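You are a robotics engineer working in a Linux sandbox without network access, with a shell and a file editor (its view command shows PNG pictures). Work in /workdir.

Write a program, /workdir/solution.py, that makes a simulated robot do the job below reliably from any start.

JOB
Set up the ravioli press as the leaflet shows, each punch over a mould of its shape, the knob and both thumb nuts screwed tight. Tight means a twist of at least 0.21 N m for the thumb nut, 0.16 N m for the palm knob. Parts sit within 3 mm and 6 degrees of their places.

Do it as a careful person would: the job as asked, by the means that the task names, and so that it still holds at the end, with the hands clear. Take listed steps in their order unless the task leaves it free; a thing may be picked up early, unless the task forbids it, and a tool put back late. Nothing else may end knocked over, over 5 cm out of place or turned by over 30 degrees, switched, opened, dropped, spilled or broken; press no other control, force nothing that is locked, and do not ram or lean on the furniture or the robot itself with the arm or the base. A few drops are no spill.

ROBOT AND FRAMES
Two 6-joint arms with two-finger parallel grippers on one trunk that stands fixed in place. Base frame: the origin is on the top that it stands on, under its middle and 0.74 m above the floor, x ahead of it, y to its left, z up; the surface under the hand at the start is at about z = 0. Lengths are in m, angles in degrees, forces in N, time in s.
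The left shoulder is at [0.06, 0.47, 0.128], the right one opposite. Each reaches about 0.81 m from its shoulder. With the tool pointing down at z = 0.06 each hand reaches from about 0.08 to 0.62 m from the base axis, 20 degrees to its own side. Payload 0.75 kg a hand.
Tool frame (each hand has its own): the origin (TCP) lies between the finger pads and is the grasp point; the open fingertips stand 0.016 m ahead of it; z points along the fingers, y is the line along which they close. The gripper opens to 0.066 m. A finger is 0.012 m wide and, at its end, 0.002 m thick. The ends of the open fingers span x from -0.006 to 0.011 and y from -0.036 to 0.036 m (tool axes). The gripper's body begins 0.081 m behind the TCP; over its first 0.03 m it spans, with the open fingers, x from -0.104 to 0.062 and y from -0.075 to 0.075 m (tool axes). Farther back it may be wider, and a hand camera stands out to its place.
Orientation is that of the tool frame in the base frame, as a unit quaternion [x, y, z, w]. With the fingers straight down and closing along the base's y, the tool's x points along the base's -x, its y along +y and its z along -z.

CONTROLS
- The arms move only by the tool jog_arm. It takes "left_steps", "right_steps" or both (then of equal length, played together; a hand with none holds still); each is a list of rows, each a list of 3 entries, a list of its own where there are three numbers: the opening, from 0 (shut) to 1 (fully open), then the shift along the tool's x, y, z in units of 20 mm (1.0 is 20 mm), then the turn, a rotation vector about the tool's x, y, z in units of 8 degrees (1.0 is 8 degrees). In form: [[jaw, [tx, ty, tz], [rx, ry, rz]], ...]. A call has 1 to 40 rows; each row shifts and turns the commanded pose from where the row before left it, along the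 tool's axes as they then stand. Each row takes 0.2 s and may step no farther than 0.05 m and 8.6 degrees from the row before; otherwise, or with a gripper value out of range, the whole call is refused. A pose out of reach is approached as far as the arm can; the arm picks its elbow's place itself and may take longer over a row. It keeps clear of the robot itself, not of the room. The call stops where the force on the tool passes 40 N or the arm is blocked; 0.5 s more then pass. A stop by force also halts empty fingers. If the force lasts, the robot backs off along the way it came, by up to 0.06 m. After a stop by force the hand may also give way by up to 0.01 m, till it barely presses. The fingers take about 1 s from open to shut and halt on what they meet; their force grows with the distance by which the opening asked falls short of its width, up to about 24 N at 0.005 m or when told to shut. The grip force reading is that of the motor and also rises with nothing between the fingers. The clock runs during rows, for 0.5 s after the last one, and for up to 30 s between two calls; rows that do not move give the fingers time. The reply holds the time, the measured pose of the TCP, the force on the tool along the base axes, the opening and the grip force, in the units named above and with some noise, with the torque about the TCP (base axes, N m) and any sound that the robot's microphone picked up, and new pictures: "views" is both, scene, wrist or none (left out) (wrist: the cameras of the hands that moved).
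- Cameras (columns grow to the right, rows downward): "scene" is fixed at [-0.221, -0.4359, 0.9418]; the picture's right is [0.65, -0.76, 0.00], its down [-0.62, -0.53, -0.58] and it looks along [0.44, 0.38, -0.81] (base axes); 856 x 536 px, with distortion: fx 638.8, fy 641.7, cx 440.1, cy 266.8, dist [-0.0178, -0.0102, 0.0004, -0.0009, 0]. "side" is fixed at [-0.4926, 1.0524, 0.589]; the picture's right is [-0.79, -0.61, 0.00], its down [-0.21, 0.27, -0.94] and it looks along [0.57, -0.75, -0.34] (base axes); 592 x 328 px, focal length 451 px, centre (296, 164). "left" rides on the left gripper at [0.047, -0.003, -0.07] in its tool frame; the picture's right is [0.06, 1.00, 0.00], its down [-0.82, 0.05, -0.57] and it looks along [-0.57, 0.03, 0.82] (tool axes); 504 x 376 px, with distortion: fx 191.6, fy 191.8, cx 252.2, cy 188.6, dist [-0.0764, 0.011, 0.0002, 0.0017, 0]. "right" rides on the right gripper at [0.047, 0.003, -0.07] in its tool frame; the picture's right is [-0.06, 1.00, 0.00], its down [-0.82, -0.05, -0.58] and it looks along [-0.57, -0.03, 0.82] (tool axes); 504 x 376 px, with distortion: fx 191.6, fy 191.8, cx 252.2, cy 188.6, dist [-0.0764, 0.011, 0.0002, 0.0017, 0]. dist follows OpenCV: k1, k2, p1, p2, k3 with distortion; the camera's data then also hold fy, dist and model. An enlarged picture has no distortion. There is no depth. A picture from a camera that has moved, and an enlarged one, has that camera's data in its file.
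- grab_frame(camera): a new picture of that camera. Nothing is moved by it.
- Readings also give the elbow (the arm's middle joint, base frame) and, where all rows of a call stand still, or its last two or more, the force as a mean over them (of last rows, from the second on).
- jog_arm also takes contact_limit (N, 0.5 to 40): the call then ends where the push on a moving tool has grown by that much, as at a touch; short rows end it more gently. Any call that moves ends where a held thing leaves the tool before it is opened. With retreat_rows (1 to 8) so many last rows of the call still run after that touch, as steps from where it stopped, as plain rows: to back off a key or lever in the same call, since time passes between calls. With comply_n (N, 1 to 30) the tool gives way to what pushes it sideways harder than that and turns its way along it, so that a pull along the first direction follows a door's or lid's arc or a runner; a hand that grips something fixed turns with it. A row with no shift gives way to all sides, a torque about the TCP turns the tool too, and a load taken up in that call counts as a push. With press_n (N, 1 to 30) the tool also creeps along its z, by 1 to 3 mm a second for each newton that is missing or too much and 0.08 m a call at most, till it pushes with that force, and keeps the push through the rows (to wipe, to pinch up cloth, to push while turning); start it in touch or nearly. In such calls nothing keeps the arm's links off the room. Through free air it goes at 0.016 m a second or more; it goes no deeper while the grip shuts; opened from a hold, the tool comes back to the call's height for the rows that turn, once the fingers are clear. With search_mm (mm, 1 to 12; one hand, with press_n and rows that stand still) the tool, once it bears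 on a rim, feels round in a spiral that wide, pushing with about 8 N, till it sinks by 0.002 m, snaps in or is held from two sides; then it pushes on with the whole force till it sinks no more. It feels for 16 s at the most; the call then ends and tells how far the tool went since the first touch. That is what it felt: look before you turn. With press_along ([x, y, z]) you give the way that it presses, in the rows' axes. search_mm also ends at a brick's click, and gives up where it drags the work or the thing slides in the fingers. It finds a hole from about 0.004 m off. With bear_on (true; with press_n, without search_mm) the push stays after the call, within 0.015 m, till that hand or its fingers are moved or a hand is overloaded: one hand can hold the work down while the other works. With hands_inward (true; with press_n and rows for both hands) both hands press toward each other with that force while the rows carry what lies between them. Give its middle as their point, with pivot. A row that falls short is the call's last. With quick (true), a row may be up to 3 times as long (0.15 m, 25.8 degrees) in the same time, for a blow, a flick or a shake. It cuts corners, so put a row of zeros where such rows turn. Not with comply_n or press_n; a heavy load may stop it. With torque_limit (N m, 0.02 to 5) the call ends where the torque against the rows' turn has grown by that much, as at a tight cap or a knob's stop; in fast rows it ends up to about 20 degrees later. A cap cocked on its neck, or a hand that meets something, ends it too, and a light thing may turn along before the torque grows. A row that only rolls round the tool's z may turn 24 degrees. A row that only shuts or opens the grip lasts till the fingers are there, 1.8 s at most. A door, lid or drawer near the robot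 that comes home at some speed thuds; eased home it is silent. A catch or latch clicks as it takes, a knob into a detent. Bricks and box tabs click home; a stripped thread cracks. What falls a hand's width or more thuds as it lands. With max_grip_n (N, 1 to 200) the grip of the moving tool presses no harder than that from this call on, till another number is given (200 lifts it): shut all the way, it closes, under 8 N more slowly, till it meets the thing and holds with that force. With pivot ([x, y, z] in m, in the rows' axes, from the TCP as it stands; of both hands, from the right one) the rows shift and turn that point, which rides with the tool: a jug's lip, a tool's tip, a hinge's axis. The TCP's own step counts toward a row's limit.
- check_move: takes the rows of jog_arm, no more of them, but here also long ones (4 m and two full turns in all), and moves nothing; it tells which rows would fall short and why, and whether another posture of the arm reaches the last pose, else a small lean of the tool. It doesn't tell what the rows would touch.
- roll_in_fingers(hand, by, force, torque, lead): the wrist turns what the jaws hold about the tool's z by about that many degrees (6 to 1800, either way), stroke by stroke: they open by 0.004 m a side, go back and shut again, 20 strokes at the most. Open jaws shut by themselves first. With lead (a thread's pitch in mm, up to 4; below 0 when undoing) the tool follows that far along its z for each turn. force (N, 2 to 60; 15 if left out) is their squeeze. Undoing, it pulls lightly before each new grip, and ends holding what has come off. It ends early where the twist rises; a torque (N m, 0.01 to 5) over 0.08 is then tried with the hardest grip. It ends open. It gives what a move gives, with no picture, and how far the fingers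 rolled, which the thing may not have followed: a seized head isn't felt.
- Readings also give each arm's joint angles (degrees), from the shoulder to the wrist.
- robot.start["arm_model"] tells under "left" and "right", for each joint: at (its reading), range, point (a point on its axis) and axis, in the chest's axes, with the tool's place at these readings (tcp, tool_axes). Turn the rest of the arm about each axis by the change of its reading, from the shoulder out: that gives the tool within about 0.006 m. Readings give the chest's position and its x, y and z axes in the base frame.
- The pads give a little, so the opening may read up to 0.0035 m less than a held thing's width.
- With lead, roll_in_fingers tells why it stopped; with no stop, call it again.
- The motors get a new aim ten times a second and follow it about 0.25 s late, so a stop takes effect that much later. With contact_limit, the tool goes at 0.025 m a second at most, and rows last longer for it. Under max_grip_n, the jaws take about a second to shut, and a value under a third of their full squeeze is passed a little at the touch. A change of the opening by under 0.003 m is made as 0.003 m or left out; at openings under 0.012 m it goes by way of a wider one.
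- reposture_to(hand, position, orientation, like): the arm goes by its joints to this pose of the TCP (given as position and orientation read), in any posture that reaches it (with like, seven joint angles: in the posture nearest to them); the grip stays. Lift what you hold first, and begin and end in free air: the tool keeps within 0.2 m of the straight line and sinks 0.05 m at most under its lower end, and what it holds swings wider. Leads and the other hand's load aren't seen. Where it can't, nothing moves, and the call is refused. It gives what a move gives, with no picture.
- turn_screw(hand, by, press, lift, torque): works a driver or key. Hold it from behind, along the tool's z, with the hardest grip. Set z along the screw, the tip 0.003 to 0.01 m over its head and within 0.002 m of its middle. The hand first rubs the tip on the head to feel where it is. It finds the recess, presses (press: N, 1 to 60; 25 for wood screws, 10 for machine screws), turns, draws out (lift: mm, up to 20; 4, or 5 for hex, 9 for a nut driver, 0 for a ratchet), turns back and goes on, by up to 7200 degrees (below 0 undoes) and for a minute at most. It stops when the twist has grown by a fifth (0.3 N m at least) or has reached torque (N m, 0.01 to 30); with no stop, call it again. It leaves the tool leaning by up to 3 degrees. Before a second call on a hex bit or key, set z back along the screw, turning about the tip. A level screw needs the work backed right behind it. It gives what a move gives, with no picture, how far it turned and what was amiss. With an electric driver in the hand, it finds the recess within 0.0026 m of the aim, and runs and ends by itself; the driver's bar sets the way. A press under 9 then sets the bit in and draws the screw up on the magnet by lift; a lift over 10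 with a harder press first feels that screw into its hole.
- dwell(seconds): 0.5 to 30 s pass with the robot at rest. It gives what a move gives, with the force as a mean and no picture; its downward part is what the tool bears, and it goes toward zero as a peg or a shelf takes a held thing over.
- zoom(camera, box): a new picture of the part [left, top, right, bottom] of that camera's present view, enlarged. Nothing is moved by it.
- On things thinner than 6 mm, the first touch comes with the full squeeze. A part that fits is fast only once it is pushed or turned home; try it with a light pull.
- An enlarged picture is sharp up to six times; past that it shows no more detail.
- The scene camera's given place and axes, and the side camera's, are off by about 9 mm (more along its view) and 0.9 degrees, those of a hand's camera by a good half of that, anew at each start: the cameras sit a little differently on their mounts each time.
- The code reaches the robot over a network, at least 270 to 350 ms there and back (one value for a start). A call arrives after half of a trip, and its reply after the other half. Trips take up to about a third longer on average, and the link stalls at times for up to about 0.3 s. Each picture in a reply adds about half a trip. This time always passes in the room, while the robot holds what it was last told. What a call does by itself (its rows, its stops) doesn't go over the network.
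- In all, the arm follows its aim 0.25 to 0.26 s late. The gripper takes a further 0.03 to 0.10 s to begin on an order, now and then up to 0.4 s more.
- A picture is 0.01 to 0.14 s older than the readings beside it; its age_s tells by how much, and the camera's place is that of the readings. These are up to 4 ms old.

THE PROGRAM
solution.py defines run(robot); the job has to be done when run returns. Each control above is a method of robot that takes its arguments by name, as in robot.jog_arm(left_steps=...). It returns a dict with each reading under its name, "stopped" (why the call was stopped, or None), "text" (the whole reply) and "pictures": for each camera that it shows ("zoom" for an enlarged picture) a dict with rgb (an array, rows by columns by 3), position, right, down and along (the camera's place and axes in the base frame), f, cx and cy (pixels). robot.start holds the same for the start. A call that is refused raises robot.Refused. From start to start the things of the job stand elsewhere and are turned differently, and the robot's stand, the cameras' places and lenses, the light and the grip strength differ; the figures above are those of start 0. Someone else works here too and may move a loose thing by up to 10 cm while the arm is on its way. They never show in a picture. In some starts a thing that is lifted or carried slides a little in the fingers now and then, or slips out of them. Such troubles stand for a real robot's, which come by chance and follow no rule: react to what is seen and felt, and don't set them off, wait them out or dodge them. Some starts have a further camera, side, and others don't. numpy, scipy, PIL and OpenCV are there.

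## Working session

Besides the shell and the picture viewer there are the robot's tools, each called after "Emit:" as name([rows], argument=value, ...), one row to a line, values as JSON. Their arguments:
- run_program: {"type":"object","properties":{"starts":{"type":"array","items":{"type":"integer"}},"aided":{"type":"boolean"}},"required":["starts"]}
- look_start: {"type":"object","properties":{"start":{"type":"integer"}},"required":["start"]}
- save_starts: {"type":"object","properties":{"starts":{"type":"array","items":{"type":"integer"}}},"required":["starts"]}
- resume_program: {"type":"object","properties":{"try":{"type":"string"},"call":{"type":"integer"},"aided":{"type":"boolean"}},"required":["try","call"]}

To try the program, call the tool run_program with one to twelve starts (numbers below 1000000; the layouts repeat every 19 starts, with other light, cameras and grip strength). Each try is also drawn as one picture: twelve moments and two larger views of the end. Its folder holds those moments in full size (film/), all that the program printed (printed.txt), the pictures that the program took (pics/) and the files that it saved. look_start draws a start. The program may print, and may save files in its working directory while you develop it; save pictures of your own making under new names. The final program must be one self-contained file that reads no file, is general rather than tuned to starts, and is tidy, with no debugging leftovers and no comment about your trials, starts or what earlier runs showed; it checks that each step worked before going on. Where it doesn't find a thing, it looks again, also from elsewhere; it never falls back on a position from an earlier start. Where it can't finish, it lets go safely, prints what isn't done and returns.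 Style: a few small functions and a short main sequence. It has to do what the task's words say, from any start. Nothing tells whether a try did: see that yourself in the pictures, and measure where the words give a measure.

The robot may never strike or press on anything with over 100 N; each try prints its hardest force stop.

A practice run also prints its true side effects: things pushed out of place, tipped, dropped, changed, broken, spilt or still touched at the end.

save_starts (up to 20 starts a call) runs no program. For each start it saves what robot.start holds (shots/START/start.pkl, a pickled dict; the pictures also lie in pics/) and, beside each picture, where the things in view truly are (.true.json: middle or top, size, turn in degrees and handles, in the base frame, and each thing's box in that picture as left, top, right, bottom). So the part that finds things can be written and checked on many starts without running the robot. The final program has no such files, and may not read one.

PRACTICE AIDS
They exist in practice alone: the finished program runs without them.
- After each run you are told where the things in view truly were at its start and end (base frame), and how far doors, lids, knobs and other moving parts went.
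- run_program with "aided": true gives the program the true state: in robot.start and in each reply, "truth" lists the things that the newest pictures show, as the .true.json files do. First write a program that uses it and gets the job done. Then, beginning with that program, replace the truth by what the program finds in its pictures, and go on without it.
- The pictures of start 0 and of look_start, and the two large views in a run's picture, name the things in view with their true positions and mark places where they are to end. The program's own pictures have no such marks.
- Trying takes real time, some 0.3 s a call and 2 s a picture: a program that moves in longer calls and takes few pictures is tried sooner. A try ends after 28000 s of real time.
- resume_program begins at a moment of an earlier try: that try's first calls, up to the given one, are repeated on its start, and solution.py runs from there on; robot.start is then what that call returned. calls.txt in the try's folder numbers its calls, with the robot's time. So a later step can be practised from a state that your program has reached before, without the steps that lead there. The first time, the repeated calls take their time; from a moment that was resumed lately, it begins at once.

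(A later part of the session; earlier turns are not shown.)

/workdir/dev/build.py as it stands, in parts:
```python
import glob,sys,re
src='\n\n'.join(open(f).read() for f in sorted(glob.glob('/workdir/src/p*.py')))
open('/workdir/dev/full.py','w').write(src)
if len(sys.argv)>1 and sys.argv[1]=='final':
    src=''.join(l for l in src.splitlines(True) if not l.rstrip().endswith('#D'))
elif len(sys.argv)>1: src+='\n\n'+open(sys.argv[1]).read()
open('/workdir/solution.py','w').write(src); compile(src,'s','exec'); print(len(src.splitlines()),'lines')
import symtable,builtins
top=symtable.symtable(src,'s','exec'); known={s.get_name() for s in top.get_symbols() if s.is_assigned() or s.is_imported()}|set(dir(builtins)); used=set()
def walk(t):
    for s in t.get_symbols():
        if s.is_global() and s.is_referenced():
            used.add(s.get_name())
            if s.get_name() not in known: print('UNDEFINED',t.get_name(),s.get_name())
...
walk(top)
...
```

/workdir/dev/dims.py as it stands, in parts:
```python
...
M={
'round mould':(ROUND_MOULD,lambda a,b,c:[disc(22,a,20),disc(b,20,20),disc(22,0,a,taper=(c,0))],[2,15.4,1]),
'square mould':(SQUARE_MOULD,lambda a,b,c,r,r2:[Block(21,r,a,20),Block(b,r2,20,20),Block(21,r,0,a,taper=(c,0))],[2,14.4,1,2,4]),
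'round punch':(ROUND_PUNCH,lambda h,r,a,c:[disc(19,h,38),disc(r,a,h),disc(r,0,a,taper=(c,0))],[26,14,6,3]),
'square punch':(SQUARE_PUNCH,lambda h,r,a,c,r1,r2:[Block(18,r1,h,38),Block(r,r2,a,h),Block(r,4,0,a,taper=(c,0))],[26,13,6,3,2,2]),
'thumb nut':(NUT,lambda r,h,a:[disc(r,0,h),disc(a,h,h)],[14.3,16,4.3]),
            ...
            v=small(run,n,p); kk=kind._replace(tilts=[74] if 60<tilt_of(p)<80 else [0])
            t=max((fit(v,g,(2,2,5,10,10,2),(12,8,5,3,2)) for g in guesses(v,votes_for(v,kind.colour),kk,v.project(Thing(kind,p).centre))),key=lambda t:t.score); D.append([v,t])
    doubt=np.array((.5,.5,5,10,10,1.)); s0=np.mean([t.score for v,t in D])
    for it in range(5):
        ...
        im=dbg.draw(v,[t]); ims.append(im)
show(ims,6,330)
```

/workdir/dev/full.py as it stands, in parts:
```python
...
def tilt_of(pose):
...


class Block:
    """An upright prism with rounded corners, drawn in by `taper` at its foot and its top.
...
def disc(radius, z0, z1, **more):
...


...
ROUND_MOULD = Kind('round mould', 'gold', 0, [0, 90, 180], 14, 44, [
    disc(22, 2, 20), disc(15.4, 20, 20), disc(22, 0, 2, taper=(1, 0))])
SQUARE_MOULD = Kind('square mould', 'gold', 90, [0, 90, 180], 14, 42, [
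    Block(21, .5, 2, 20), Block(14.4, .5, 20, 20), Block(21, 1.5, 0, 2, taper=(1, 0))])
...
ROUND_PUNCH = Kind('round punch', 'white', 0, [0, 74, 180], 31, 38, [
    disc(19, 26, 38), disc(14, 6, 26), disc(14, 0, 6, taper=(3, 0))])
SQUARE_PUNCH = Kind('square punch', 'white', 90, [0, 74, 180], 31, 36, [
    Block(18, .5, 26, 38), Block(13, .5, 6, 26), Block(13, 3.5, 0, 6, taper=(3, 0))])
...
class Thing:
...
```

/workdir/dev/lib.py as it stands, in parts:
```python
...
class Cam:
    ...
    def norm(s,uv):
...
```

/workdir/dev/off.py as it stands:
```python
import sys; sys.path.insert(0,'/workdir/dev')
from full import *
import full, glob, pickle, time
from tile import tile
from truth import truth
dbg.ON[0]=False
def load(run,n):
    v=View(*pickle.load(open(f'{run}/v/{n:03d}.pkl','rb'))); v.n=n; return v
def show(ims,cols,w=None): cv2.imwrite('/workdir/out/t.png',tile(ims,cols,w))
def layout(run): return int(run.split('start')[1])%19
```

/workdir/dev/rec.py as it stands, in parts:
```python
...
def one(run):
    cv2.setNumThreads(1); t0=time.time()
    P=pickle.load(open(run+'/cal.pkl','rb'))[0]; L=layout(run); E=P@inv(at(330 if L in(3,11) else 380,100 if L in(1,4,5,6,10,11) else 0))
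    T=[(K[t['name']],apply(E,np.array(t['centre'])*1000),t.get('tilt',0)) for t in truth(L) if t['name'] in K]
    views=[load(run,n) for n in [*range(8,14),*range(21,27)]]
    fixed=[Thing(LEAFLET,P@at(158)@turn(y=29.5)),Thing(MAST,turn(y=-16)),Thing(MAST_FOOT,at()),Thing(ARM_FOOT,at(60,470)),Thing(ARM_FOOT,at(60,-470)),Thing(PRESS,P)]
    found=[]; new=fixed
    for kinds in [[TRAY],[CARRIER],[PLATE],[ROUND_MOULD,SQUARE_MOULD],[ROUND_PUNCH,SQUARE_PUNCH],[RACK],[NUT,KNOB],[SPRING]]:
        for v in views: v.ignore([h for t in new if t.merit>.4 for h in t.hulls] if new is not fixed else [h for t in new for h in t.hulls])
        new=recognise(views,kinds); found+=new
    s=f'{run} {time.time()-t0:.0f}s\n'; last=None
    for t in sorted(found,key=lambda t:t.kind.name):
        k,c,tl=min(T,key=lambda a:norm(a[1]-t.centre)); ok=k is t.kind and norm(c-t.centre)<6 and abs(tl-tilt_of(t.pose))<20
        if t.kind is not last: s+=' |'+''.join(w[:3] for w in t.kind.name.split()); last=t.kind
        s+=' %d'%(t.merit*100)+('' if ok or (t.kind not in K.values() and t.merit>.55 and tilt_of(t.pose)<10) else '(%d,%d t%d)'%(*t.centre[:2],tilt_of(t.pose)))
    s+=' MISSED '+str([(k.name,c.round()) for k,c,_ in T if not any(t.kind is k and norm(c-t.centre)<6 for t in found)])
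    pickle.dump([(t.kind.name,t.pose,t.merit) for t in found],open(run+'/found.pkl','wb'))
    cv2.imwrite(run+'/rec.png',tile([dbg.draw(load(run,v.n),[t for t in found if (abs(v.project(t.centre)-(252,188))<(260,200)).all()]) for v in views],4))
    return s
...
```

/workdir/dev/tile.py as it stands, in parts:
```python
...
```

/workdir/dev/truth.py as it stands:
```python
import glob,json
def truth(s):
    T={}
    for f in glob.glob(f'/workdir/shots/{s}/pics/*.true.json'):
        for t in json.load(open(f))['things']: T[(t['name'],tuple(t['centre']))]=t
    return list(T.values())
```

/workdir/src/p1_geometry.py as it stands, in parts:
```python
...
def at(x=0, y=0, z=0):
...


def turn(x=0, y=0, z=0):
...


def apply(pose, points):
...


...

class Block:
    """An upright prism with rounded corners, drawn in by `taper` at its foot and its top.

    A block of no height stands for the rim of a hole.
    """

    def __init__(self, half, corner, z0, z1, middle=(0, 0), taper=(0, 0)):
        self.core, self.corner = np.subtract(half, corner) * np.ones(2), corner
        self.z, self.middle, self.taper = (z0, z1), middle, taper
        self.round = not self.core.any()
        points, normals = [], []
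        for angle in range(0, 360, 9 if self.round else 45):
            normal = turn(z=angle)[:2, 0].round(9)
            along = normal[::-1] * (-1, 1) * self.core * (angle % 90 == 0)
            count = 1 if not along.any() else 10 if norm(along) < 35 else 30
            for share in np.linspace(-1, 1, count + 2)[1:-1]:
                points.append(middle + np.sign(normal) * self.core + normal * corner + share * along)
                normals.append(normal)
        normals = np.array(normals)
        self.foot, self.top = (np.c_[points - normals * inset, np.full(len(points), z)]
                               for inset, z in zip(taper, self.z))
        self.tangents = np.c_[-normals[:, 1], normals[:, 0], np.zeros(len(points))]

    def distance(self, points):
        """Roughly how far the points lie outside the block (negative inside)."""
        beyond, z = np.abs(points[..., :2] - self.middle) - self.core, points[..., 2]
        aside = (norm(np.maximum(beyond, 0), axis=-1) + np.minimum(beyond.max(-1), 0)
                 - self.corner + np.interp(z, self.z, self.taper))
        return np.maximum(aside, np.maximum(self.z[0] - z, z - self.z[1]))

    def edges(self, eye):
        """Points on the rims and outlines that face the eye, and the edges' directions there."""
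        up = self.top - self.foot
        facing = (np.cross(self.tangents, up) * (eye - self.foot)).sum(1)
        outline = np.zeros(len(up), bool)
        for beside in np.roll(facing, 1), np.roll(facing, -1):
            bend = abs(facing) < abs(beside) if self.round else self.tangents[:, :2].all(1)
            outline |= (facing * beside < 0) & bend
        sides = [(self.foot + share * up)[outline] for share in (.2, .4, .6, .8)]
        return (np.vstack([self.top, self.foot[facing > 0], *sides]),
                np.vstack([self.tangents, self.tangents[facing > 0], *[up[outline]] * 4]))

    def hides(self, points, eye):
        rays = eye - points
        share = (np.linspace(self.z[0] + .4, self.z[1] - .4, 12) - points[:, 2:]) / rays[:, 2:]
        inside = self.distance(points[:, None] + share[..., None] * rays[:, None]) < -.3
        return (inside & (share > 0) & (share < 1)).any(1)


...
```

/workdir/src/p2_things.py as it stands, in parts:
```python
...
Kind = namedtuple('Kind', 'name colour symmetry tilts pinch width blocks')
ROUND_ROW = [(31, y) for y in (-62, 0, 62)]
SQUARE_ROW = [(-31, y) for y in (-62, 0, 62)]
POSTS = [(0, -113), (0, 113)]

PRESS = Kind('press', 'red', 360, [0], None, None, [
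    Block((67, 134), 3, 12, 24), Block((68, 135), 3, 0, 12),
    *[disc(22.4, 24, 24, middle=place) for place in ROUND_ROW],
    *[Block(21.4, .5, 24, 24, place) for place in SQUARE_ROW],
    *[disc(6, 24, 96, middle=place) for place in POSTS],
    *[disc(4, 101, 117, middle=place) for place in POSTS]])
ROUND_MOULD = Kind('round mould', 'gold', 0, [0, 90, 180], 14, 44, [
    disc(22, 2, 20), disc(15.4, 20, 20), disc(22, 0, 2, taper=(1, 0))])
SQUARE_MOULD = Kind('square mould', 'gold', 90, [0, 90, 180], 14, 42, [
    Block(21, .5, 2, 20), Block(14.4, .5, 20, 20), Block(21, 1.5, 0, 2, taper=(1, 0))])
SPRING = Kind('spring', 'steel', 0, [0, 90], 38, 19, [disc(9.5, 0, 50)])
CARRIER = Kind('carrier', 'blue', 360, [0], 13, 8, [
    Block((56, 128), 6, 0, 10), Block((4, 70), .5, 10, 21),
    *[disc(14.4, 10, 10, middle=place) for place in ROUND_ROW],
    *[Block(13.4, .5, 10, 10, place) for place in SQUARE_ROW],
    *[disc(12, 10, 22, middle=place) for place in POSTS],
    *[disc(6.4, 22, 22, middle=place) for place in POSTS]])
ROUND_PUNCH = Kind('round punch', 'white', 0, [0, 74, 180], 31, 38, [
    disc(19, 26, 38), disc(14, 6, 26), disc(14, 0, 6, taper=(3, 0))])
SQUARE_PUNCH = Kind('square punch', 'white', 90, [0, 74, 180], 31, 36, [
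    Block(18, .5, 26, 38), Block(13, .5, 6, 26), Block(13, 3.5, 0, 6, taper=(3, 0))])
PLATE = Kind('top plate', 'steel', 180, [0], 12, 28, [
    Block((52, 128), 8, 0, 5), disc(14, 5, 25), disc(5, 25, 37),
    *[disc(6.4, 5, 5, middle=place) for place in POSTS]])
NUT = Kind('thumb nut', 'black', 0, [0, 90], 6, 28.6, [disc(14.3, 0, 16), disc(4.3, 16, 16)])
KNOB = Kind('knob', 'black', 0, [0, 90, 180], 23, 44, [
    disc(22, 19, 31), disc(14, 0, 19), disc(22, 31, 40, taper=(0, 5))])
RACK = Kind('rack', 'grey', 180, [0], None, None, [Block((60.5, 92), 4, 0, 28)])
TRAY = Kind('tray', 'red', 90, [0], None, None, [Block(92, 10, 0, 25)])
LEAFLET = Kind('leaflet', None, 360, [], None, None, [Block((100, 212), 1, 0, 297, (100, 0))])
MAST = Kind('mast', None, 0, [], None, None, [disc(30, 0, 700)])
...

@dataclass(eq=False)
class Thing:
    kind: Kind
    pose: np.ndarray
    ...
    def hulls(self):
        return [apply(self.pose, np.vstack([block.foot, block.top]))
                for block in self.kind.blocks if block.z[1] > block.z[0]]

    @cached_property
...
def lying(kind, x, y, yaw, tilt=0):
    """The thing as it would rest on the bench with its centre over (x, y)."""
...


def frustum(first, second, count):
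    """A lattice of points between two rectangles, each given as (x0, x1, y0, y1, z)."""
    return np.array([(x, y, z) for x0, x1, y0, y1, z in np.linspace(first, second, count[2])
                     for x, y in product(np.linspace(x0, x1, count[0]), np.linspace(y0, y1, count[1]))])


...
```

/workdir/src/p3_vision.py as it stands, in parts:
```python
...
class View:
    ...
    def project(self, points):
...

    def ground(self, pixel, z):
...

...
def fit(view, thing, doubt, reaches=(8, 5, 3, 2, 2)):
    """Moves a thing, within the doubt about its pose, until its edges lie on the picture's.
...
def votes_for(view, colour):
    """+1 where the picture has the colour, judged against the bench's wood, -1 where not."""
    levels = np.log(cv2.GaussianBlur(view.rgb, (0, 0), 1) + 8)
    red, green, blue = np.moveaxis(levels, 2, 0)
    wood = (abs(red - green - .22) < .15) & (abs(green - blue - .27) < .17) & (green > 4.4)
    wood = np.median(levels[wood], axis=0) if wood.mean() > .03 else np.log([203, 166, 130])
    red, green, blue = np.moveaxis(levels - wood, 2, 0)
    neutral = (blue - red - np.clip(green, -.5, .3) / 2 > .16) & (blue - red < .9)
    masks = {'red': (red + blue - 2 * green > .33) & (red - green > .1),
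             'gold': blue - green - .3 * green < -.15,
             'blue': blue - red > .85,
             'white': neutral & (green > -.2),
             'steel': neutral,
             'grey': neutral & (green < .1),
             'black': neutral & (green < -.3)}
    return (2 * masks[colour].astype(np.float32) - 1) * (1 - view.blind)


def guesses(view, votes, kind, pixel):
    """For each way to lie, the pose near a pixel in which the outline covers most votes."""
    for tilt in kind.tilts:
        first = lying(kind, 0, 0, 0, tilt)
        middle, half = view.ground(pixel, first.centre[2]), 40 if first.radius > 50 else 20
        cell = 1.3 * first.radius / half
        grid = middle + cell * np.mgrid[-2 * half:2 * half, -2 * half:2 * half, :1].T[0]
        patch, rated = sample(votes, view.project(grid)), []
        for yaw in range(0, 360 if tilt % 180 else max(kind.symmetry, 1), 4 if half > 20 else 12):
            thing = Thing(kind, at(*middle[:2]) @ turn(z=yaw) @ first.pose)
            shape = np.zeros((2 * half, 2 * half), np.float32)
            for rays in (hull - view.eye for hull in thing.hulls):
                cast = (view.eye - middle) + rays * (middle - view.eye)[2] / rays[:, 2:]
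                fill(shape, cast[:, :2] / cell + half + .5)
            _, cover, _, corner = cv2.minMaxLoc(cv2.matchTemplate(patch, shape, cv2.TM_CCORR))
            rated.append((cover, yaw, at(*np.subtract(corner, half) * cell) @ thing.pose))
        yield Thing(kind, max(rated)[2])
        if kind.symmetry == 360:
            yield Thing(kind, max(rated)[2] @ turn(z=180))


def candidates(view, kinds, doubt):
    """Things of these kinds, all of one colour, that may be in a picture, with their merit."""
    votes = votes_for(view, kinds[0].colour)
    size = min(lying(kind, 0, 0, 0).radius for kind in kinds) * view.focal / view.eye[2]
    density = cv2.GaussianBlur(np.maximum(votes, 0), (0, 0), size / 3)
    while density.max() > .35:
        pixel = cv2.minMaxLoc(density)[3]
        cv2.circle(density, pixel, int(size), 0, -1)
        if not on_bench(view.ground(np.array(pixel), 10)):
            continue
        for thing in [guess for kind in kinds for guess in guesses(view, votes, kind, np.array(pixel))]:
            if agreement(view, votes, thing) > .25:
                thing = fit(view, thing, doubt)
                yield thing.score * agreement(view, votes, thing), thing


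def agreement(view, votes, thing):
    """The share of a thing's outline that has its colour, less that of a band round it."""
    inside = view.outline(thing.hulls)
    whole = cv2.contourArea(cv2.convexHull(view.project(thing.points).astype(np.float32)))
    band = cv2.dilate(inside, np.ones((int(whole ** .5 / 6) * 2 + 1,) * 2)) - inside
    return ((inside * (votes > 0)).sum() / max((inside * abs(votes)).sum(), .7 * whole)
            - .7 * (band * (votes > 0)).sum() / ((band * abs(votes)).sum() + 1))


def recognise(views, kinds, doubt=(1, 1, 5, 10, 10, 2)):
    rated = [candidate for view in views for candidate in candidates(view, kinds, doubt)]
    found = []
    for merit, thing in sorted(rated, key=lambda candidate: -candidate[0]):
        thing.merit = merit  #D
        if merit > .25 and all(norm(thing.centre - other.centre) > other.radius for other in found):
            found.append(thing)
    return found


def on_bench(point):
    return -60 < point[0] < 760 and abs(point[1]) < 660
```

View /workdir/out/t.png

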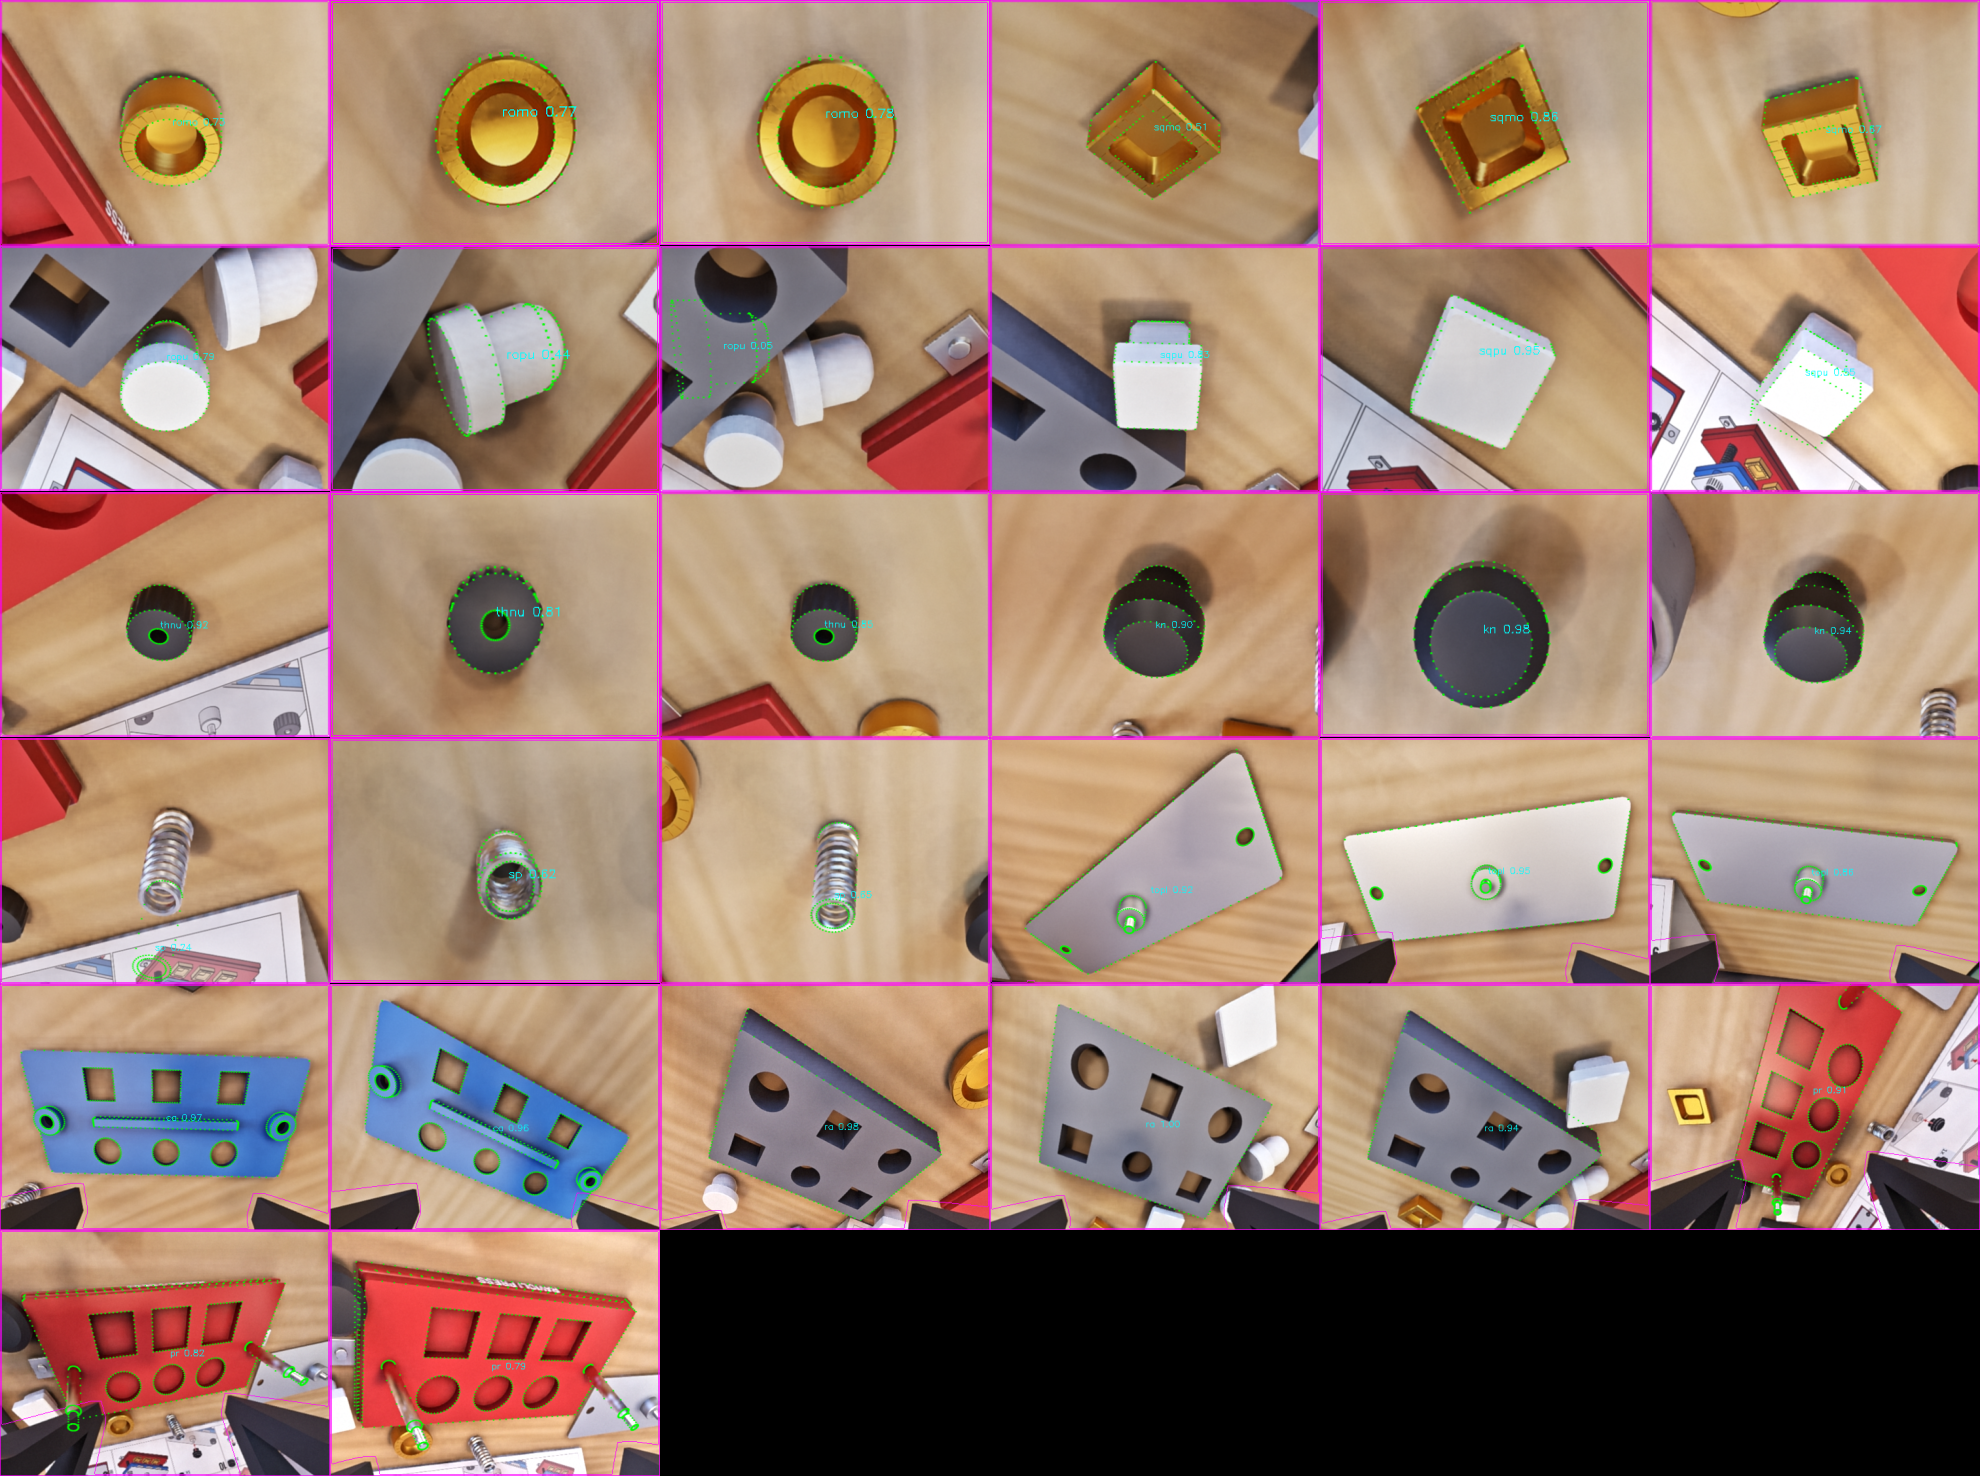

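```bash
cd /workdir/dev && python - <<'E'
from off import *
ims=[]
for run,n in (('012_start57',29),('012_start57',32),('012_start57',26),('012_start57',41)):
    v=load('../runs/'+run,n); ims.append(v.rgb[48:328,112:392,::-1].astype(np.uint8))
show(ims,4,480)
E
```

```text
(no output)
```

View /workdir/out/t.png

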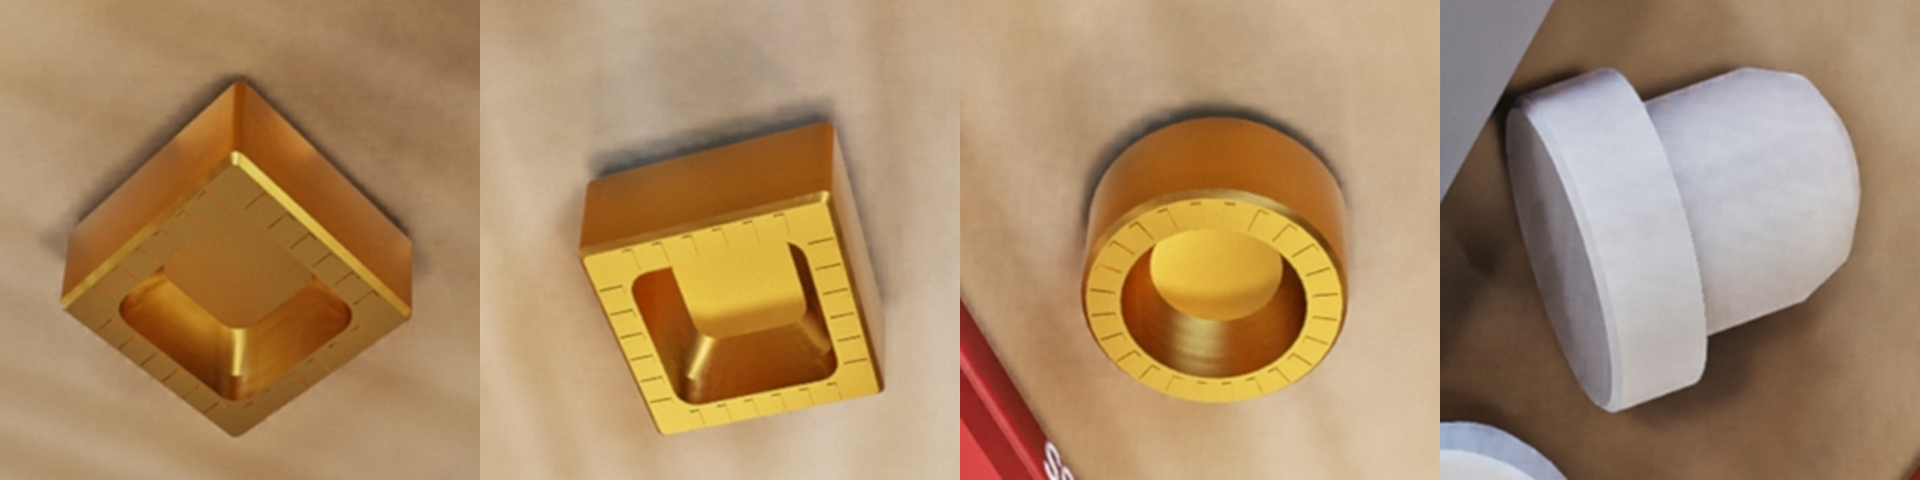

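```bash
cd /workdir/dev && python - <<'E'
import re
s=open('dims.py').read()
def sub(name,new):
    global s
    s=re.sub(r"\n'%s':.*"%name,lambda m:"\n'%s':%s,"%(name,new),s)
sub('round mould',"(ROUND_MOULD,lambda a,b,c:[disc(22,a,20-c),disc(b,20,20),disc(22,20-c,20,taper=(0,c))],[2,15.4,1])")
sub('square mould',"(SQUARE_MOULD,lambda a,b,c,r,r2:[Block(21,r,a,20-c),Block(b,r2,20,20),Block(21,r,20-c,20,taper=(0,c))],[2,14.5,1,2,4])")
sub('round punch',"(ROUND_PUNCH,lambda h,r,a,c,t:[disc(19,h,t),disc(r,a,h),disc(r,0,a,taper=(c,0))],[27,14,6,4,37.5])")
sub('square punch',"(SQUARE_PUNCH,lambda h,r,a,c,r1,r2,t:[Block(18,r1,h,t),Block(r,r2,a,h),Block(r,5,0,a,taper=(c,0))],[27,13,6,4,2,2,37.5])")
s=s.replace("for g in guesses(v,votes_for(v,kind.colour),kk,v.project(Thing(kind,p).centre)))","for g in [*guesses(v,votes_for(v,kind.colour),kk,v.project(Thing(kind,p).centre))]+[Thing(kind,p)]*int(tilt_of(p)<100))").replace("doubt=np.array((.5,.5,5,10,10,1.))","doubt=np.array((2,2,5,10,10,.3))")
open('dims.py','w').write(s)
E
OMP_NUM_THREADS=1 python dims.py 'round mould' 'square mould' 'round punch' 'square punch'
```

```text
round mould [ 2.55 15.45  0.92] 0.74 [0.62 0.65 0.9  0.96 0.93 0.94 0.94 0.91 0.88] z [-1.3 -4.2  2.2  3.   2.2  2.8  2.   1.5  1.5]
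square mould [ 1.26 14.78  0.86  1.6   4.07] 0.67 [0.92 0.72 0.96 0.78 0.69 0.72 0.74 0.7  0.73 0.75] z [ 1.9  0.1  0.6 -2.4 -2.5 -2.8 -2.9 -2.5  1.1 -2.3]
round punch [26.59 13.86  6.38  4.49 38.03] 0.71 [0.95 0.68 0.9  0.85 0.77 0.97 0.81 0.45 0.4 ] z [ 0.4 -2.6  1.3  1.4  0.1  1.6 -0.5 -2.5 -2.6]
square punch [27.37 12.58  6.46  4.7   1.97  0.76 38.63] 0.72 [0.86 0.93 0.86 0.9  0.94 0.93 0.97 0.66 0.92 0.84 0.95 0.89] z [-0.4 -2.2  1.1  0.6  0.8 -1.   1.8 -1.1  1.1 -0.   0.6 -1. ]
```

```bash
cd /workdir/dev && sed -i 's/,disc(22,20-c,20,taper=(0,c))//; s/,Block(21,r,20-c,20,taper=(0,c))//; s/doubt=np.array((2,2,5,10,10,.3))/doubt=np.array((2,2,5,10,10,2))/' dims.py && OMP_NUM_THREADS=1 python dims.py 'round mould' 'square mould' && sed -i 's/\[-3:\]/[-6:]/; s/show(ims,6,330)/show(ims,4,480)/' dims.py && OMP_NUM_THREADS=1 python dims.py 'square mould' 'round punch'
```

```text
round mould [ 2.7  15.42  1.1 ] 0.74 [0.61 0.67 0.93 0.98 0.96 0.96 0.94 0.88 0.87] z [-0.4 -4.1  3.6  3.7  3.7  3.5  2.9  2.1  1.2]
square mould [ 2.52 14.72  1.13  1.52  4.01] 0.67 [1.   0.83 0.98 0.9  0.75 0.75 0.86 0.91 0.81 0.87] z [ 4.3  3.8  2.3  3.1 -2.3 -1.9 -1.   2.9  1.9  1. ]
square mould [ 2.52 14.72  1.13  1.52  4.01] 0.67 [1.   0.83 0.98 0.9  0.75 0.75 0.86 0.91 0.81 0.87] z [ 4.3  3.8  2.3  3.1 -2.3 -1.9 -1.   2.9  1.9  1. ]
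round punch [26.54 13.79  6.44  4.53 37.75] 0.71 [0.95 0.83 0.9  0.85 0.78 0.97 0.79 0.46 0.41] z [ 0.8 -0.3  1.8  1.7  0.9  2.   0.8 -1.7 -1.2]
```

View /workdir/out/t.png

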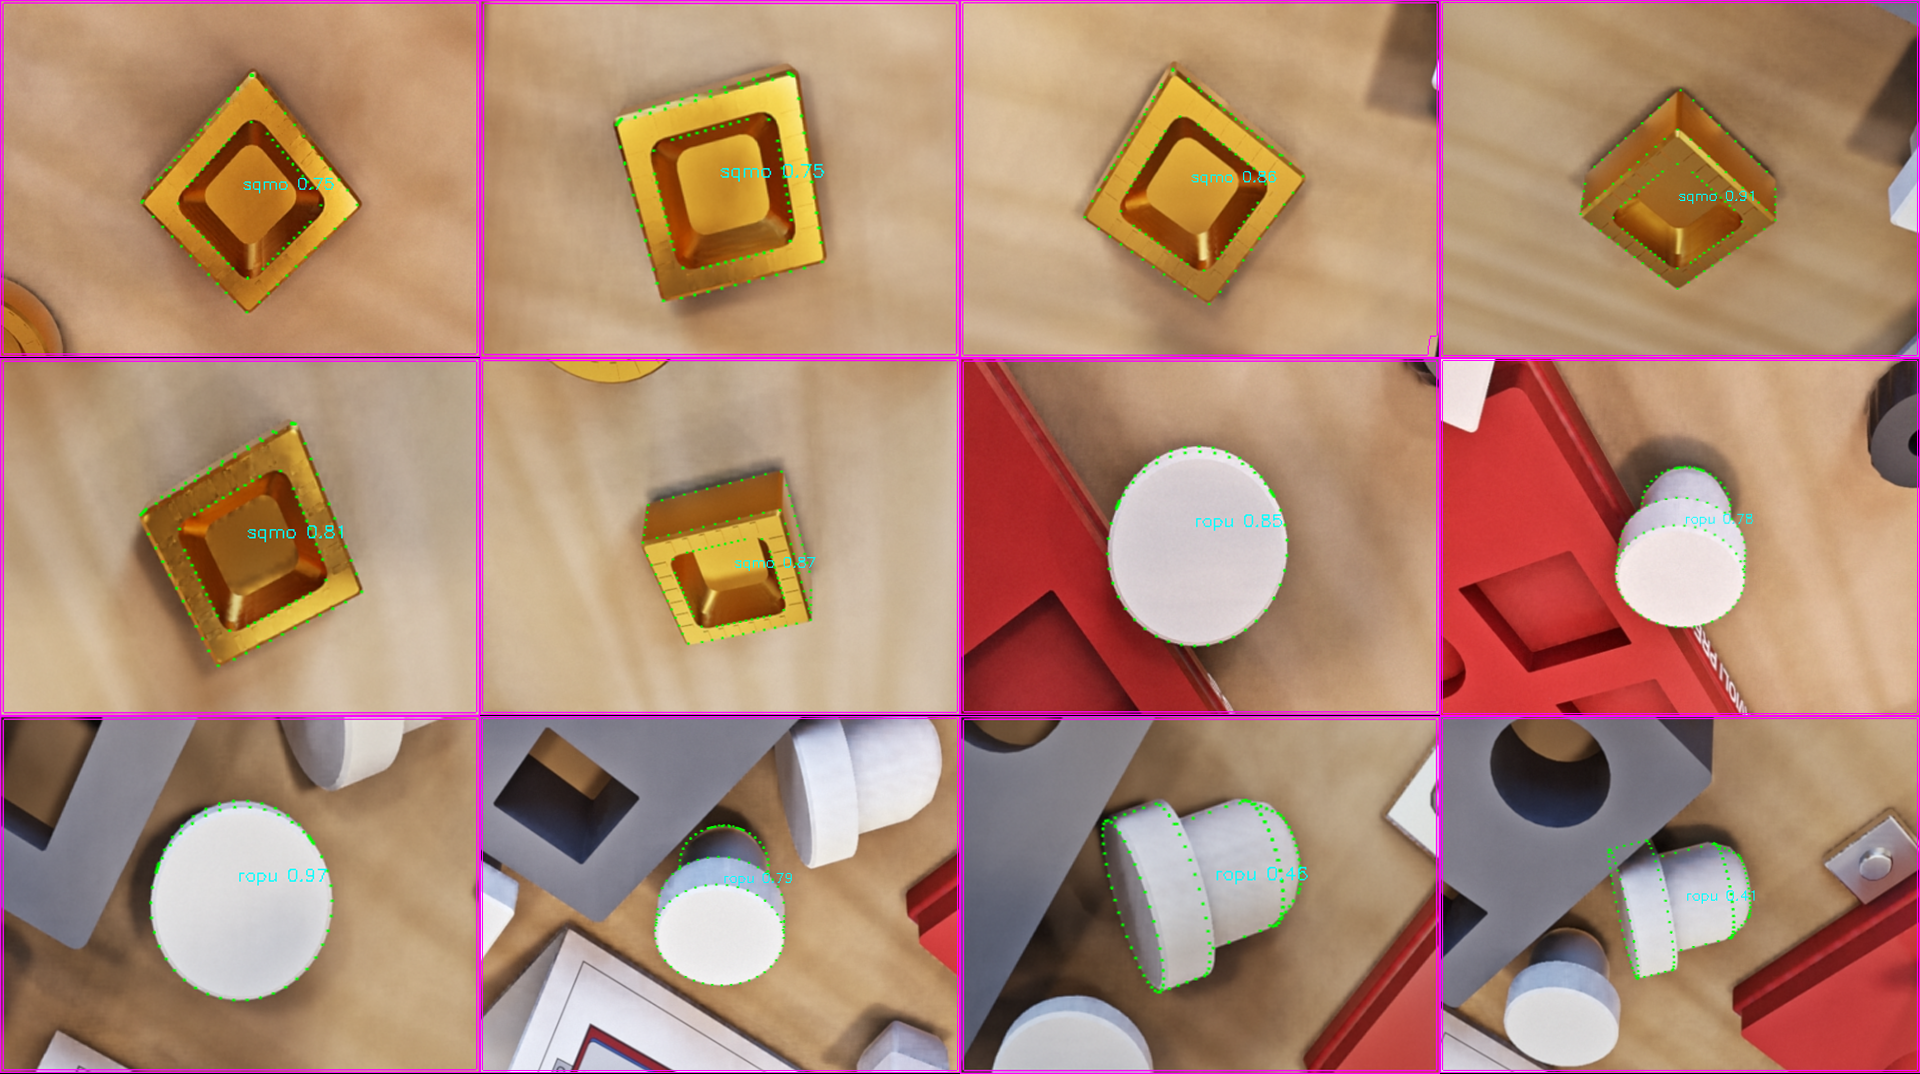

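```bash
cd /workdir && python - <<'E'
f='src/p1_geometry.py'; s=open(f).read()
s=s[:s.index('class Block')]+'''class Block:
    """An upright prism with rounded corners whose sides are drawn in by `insets` at its `levels`.

    A block with a single level stands for the rim of a hole.
    """

    def __init__(self, half, corner, levels, insets=0, middle=(0, 0)):
        self.core, self.corner, self.middle = np.ones(2) * half - corner, corner, middle
        self.levels, self.insets = levels, np.ones(len(levels)) * insets
        self.solid = len(levels) > 1
        points, normals = [], []
        for angle in range(0, 360, 45 if self.core.any() else 9):
            normal = turn(z=angle)[:2, 0].round(9)
            along = normal[::-1] * (-1, 1) * self.core * (angle % 90 == 0)
            count = 1 if not along.any() else 10 if norm(along) < 35 else 30
            for share in np.linspace(-1, 1, count + 2)[1:-1]:
                points.append(middle + np.sign(normal) * self.core + normal * corner + share * along)
                normals.append(normal)
        normals = np.array(normals)
        self.rings = np.array([np.c_[points - normals * inset, np.full(len(points), z)]
                               for z, inset in zip(levels, self.insets)])
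        self.tangents = np.c_[-normals[:, 1], normals[:, 0], np.zeros(len(points))]
        slopes = np.degrees(np.arctan2(np.diff(self.insets), np.diff(levels)))
        self.sharp = np.diff(np.r_[-90, slopes, 90])[:, None] > 40

    def distance(self, points):
        """Roughly how far the points lie outside the block (negative inside)."""
        x, y = (abs(points[..., axis] - self.middle[axis]) - self.core[axis] for axis in (0, 1))
        z = points[..., 2]
        aside = (np.hypot(np.maximum(x, 0), np.maximum(y, 0)) + np.minimum(np.maximum(x, y), 0)
                 - self.corner + np.interp(z, self.levels, self.insets))
        return np.maximum(aside, np.maximum(self.levels[0] - z, z - self.levels[-1]))

    def edges(self, eye):
        """Points on the creases and outlines that face the eye, and the edges' directions there."""
        ups = np.diff(self.rings, axis=0)
        facing = (np.cross(self.tangents, ups) * (eye - self.rings[:-1])).sum(2)
        front = np.vstack([eye[2] < self.rings[0, :, 2], facing > 0, eye[2] > self.rings[-1, :, 2]])
        level, spot = np.nonzero(np.where(self.sharp, front[:-1] | front[1:], front[:-1] ^ front[1:]))
        outline = np.zeros(facing.shape, bool)
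        for beside in np.roll(facing, 1, axis=1), np.roll(facing, -1, axis=1):
            bend = self.tangents[:, :2].all(1) if self.core.any() else abs(facing) < abs(beside)
            outline |= (facing * beside < 0) & bend & (ups[..., 2] > 2)
        shares = np.linspace(.1, .9, 4 if self.levels[-1] - self.levels[0] < 30 else 16)
        sides = [(self.rings[:-1] + share * ups)[outline] for share in shares]
        return (np.vstack([self.rings[level, spot], *sides]),
                np.vstack([self.tangents[spot], *[ups[outline]] * len(shares)]))

    def hides(self, points, eye):
        rays = eye - points
        heights = np.linspace(self.levels[0] + .4, self.levels[-1] - .4, 10)
        share = (heights - points[:, 2:]) / rays[:, 2:]
        inside = self.distance(points[:, None] + share[..., None] * rays[:, None]) < -.3
        return (inside & (share > 0) & (share < 1)).any(1)


def disc(radius, levels, insets=0, middle=(0, 0)):
    return Block(radius, radius, levels, insets, middle)
'''
open(f,'w').write(s)
f='src/p2_things.py'; s=open(f).read()
s=s[:s.index("PRESS = Kind")]+'''PRESS = Kind('press', 'red', 360, [0], None, None, [
    Block((67, 134), 3, (10, 24)), Block((67.6, 135.1), 3, (0, 10)),
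    *[disc(22.3, [24], middle=place) for place in ROUND_ROW],
    *[Block(21.35, .5, [24], middle=place) for place in SQUARE_ROW],
    *[disc(6, (24, 96, 103), (0, 0, 2), place) for place in POSTS],
    *[disc(3.9, (103, 117.5), middle=place) for place in POSTS]])
ROUND_MOULD = Kind('round mould', 'gold', 0, [0, 90, 180], 14.5, 44, [
    disc(22.15, (0, 2.5, 19, 20), (2, 0, 0, 1)), disc(15.6, [20])])
SQUARE_MOULD = Kind('square mould', 'gold', 90, [0, 90, 180], 14.5, 42, [
    Block(21.15, 2, (0, 2.5, 19, 20), (2, 0, 0, 1)), Block(14.9, 4, [20])])
SPRING = Kind('spring', 'wire', 0, [0, 90], 36, 19, [disc(9.5, (0, 50)), disc(7, [50])])
CARRIER = Kind('carrier', 'blue', 360, [0], 12, 8, [
    Block((56, 128), 6, (0, 9.7)), Block((3.8, 69.6), .5, (9.7, 20.2)),
    *[disc(14.2, [9.7], middle=place) for place in ROUND_ROW],
    *[Block(13.3, .5, [9.7], middle=place) for place in SQUARE_ROW],
    *[disc(12, (9.7, 22), middle=place) for place in POSTS],
    *[disc(6.2, [22], middle=place) for place in POSTS]])
ROUND_PUNCH = Kind('round punch', 'white', 0, [0, 74, 180], 31, 38, [
    disc(19, (26.7, 38)), disc(13.9, (0, 6.4, 26.7), (4.5, 0, 0))])
SQUARE_PUNCH = Kind('square punch', 'white', 90, [0, 74, 180], 31, 36, [
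    Block(18, 2, (26.7, 38)), Block(12.8, 2, (0, 6.4, 26.7), (4.5, 0, 0))])
PLATE = Kind('top plate', 'steel', 180, [0], 10, 27.5, [
    Block((52, 128), 8, (0, 5)), disc(13.7, (5, 24)), disc(4.5, (24, 37)),
    *[disc(6.3, [5], middle=place) for place in POSTS]])
NUT = Kind('thumb nut', 'black', 0, [0, 90], 5, 28.6, [disc(14.35, (0, 16)), disc(4.3, [16])])
KNOB = Kind('knob', 'black', 0, [0, 90, 180], 22, 44, [
    disc(22, (19.2, 31.3, 37.5), (0, 0, 6)), disc(14, (0, 19.2))])
RACK = Kind('rack', 'grey', 180, [0], None, None, [Block((60.3, 92.3), 4, (0, 28))])
TRAY = Kind('tray', 'red', 90, [0], None, None, [Block(92, 10, (0, 25))])
'''+s[s.index("\n\n@dataclass"):]
s=s.replace('''        return [apply(self.pose, np.vstack([block.foot, block.top]))
                for block in self.kind.blocks if block.z[1] > block.z[0]]''','''        return [apply(self.pose, np.vstack(block.rings)) for block in self.kind.blocks if block.solid]''')
s=s.replace("\n                       if block.z[1] > block.z[0]]"," if block.solid]").replace("\n                        if block.z[1] > block.z[0]]"," if block.solid]")
s=s.replace("def frustum(",'''def fixture(pose, *blocks):
    """Something to keep clear of."""
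    return Thing(Kind('fixture', None, 360, [], None, None, blocks), pose)


def fixtures(press):
    """The robot's own mast and feet, and the press's lugs and the leaflet leaning behind it."""
    return [fixture(turn(y=-16), disc(30, (0, 700))),
            fixture(at(), disc(55, (0, 40, 100), (0, 0, 15))),
            *[fixture(at(60, y), disc(112, (0, 8)), disc(75, (8, 160))) for y in (-470, 470)],
            fixture(press.pose, Block((12, 158), 1, (0, 6))),
            fixture(press.pose @ at(153) @ turn(y=30), Block((100, 215), 1, (0, 300), middle=(100, 0)))]


def frustum(''')
open(f,'w').write(s)
f='src/p3_vision.py'; s=open(f).read()
s=s.replace("             'steel': neutral,\n","             'steel': neutral,\n             'wire': neutral | (cv2.blur(abs(green - cv2.blur(green, grain)), grain) > .09),\n")
s=s.replace("    masks = {","    grain = (int(4 * view.focal / view.eye[2]) | 1,) * 2\n    masks = {")
s=s.replace("            _, cover, _, corner =","            shape -= .5 * (cv2.dilate(shape, np.ones((5, 5))) - shape)\n            _, cover, _, corner =")
s=s[:s.index('def candidates')]+'''def agreement(view, votes, thing):
    """The share of a thing's outline that has its colour, less that of a band round it."""
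    inside = view.outline(thing.hulls)
    whole = cv2.contourArea(cv2.convexHull(view.project(thing.points).astype(np.float32)))
    band = cv2.dilate(inside, np.ones((int(whole ** .5 / 3) | 1,) * 2)) - inside
    return ((inside * (votes > 0)).sum() / max((inside * abs(votes)).sum(), .7 * whole)
            - .6 * (band * (votes > 0)).sum() / ((band * abs(votes)).sum() + 1))


def candidates(view, kind, wanted):
    """Poses in which a thing of this kind may lie at the wanted places, rated by edges and colour."""
    votes = votes_for(view, kind.colour)
    size = lying(kind, 0, 0, 0).radius * view.focal / view.eye[2]
    density = cv2.GaussianBlur(np.maximum(votes, 0), (0, 0), size / 4)
    while density.max() > .4:
        pixel = np.array(cv2.minMaxLoc(density)[3])
        cv2.circle(density, pixel, int(size * 1.2), 0, -1)
        for thing in guesses(view, votes, kind, pixel) if wanted(view.ground(pixel, 10)) else ():
            if agreement(view, votes, thing) > .25:
                thing = fit(view, thing, (2, 2, 6, 10, 10, 1))
                thing.score *= agreement(view, votes, thing) * (.8 if tilt_of(thing.pose) > 135 else 1)
                yield thing


def recognise(views, kinds, wanted):
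    """The things that best explain the pictures."""
    rated = [thing for view in views for kind in kinds for thing in candidates(view, kind, wanted)]
    found = []
    for thing in sorted(rated, key=lambda thing: -thing.score):
        if thing.score > .25 and all(other.distance(thing.centre) > 9 for other in found):
            found.append(thing)
    return found
'''
open(f,'w').write(s)
s=open('dev/rec.py').read()
s=s.replace("fixed=[Thing(LEAFLET","fixed=fixtures(Thing(PRESS,P))+[Thing(PRESS,P)] #").replace('.merit','.score').replace("[NUT,KNOB],[SPRING]]","[NUT,KNOB,SPRING]]").replace("recognise(views,kinds)","recognise(views,kinds,lambda p:(abs(apply(inv(P),p)[:2]-(-60,10))<(400,570)).all())")
open('dev/rec.py','w').write(s)
E
python dev/build.py; cd dev; OMP_NUM_THREADS=1 python rec.py '010_*'
```

```text
511 lines
../runs/010_start57 9s
 |car 72 |kno 87 |rac 85 |roumou 78 68 66 |roupun 85 62(427,-182 t73) |spr 79 65 40(196,-44 t89) 39(369,-269 t90) 27(197,-13 t89) |squmou 76 72 65 |squpun 85 83 72 29(486,-327 t0) 28(443,-372 t0) |thunut 82 81 |toppla 91 25(437,-262 t0) |tra 59 MISSED [('round punch', array([ 422., -179.,   16.])), ('round punch', array([ 153., -366.,   19.]))]
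../runs/010_start58 8s
 |car 79 |kno 94 |rac 92 |roumou 77 77 76 |roupun 91 88 66 |spr 83 54 |squmou 84 78 74 |squpun 96 92 26(407,-172 t0) |thunut 87 83 |toppla 83 |tra 80 MISSED [('square punch', array([137., -81.,  19.]))]
../runs/010_start60 7s
 |car 79 |kno 84 |rac 90 |roumou 84 75 72 |roupun 88 87 80 |spr 80 79 |squmou 76 70 38(74,-87 t89) |squpun 95 83 81 |thunut 85 83 |toppla 94 30(395,-340 t1) 25(468,-343 t0) |tra 78 MISSED [('square mould', array([ 69., -91.,  10.]))]
../runs/010_start61 8s
 |car 79 |kno 67 |rac 86 |roumou 83 73 72 |roupun 85 80 71 |spr 86 52(451,309 t90) 50 |squmou 75 72 72 |squpun 91 84 66 |thunut 88 84 |toppla 88 |tra 64 MISSED []
../runs/010_start63 9s
 |car 78 |kno 90 |rac 93 |roumou 82 69 68 |roupun 97 95 81 |spr 81 79 45(524,260 t90) 35(550,341 t89) 25(669,346 t89) |squmou 77 72 65 |squpun 96 85 84 44(523,323 t0) 30(672,339 t73) 29(404,-170 t0) 25(488,-229 t0) |thunut 91 86 45(656,-230 t90) 33(630,-378 t89) |toppla 73 |tra 77 MISSED []
../runs/010_start65 9s
 |car 81 |kno 79 |rac 92 |roumou 71 69 68 |roupun 93 84 81 |spr 88 73 27(188,34 t0) |squmou 81 73 71 |squpun 87 86 82 30(490,-331 t0) |thunut 92 83 |toppla 91 |tra 56 MISSED []
../runs/010_start68 8s
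 |car 77 |kno 82 |rac 92 |roumou 80 80 70 |roupun 90 89 87 |spr 85 83 64(317,289 t90) |squmou 81 73 72 |squpun 95 81 78 28(352,-172 t0) |thunut 86 81 31(613,-281 t0) 30(382,-93 t91) |toppla 93 |tra 68 MISSED []
../runs/010_start69 8s
 |car 79 |kno 93 |rac 90 |roumou 74 71 67 |roupun 85 81 71 |spr 71 71 |squmou 79 74 67 |squpun 86 82 78 |thunut 88 76 |toppla 90 27(431,-272 t1) |tra 70 MISSED []
../runs/010_start74 8s
 |car 79 |kno 57 |rac 89 |roumou 77 76 63 |roupun 90 87 87 |spr 80 75 52(509,24 t89) |squmou 78 73 66 |squpun 83 79 68 |thunut 88 88 30(471,-211 t89) |toppla 86 |tra 73 MISSED []
../runs/010_start75 8s
 |car 76 |kno 77 |rac 87 |roumou 77 67 65 |roupun 87 70 69 |spr 79 76 64(201,41 t89) 27(176,36 t90) |squmou 76 69 60 |squpun 88 81 78 34(488,-347 t0) 29(444,-382 t1) |thunut 86 80 |toppla 88 |tra 70 MISSED []
```

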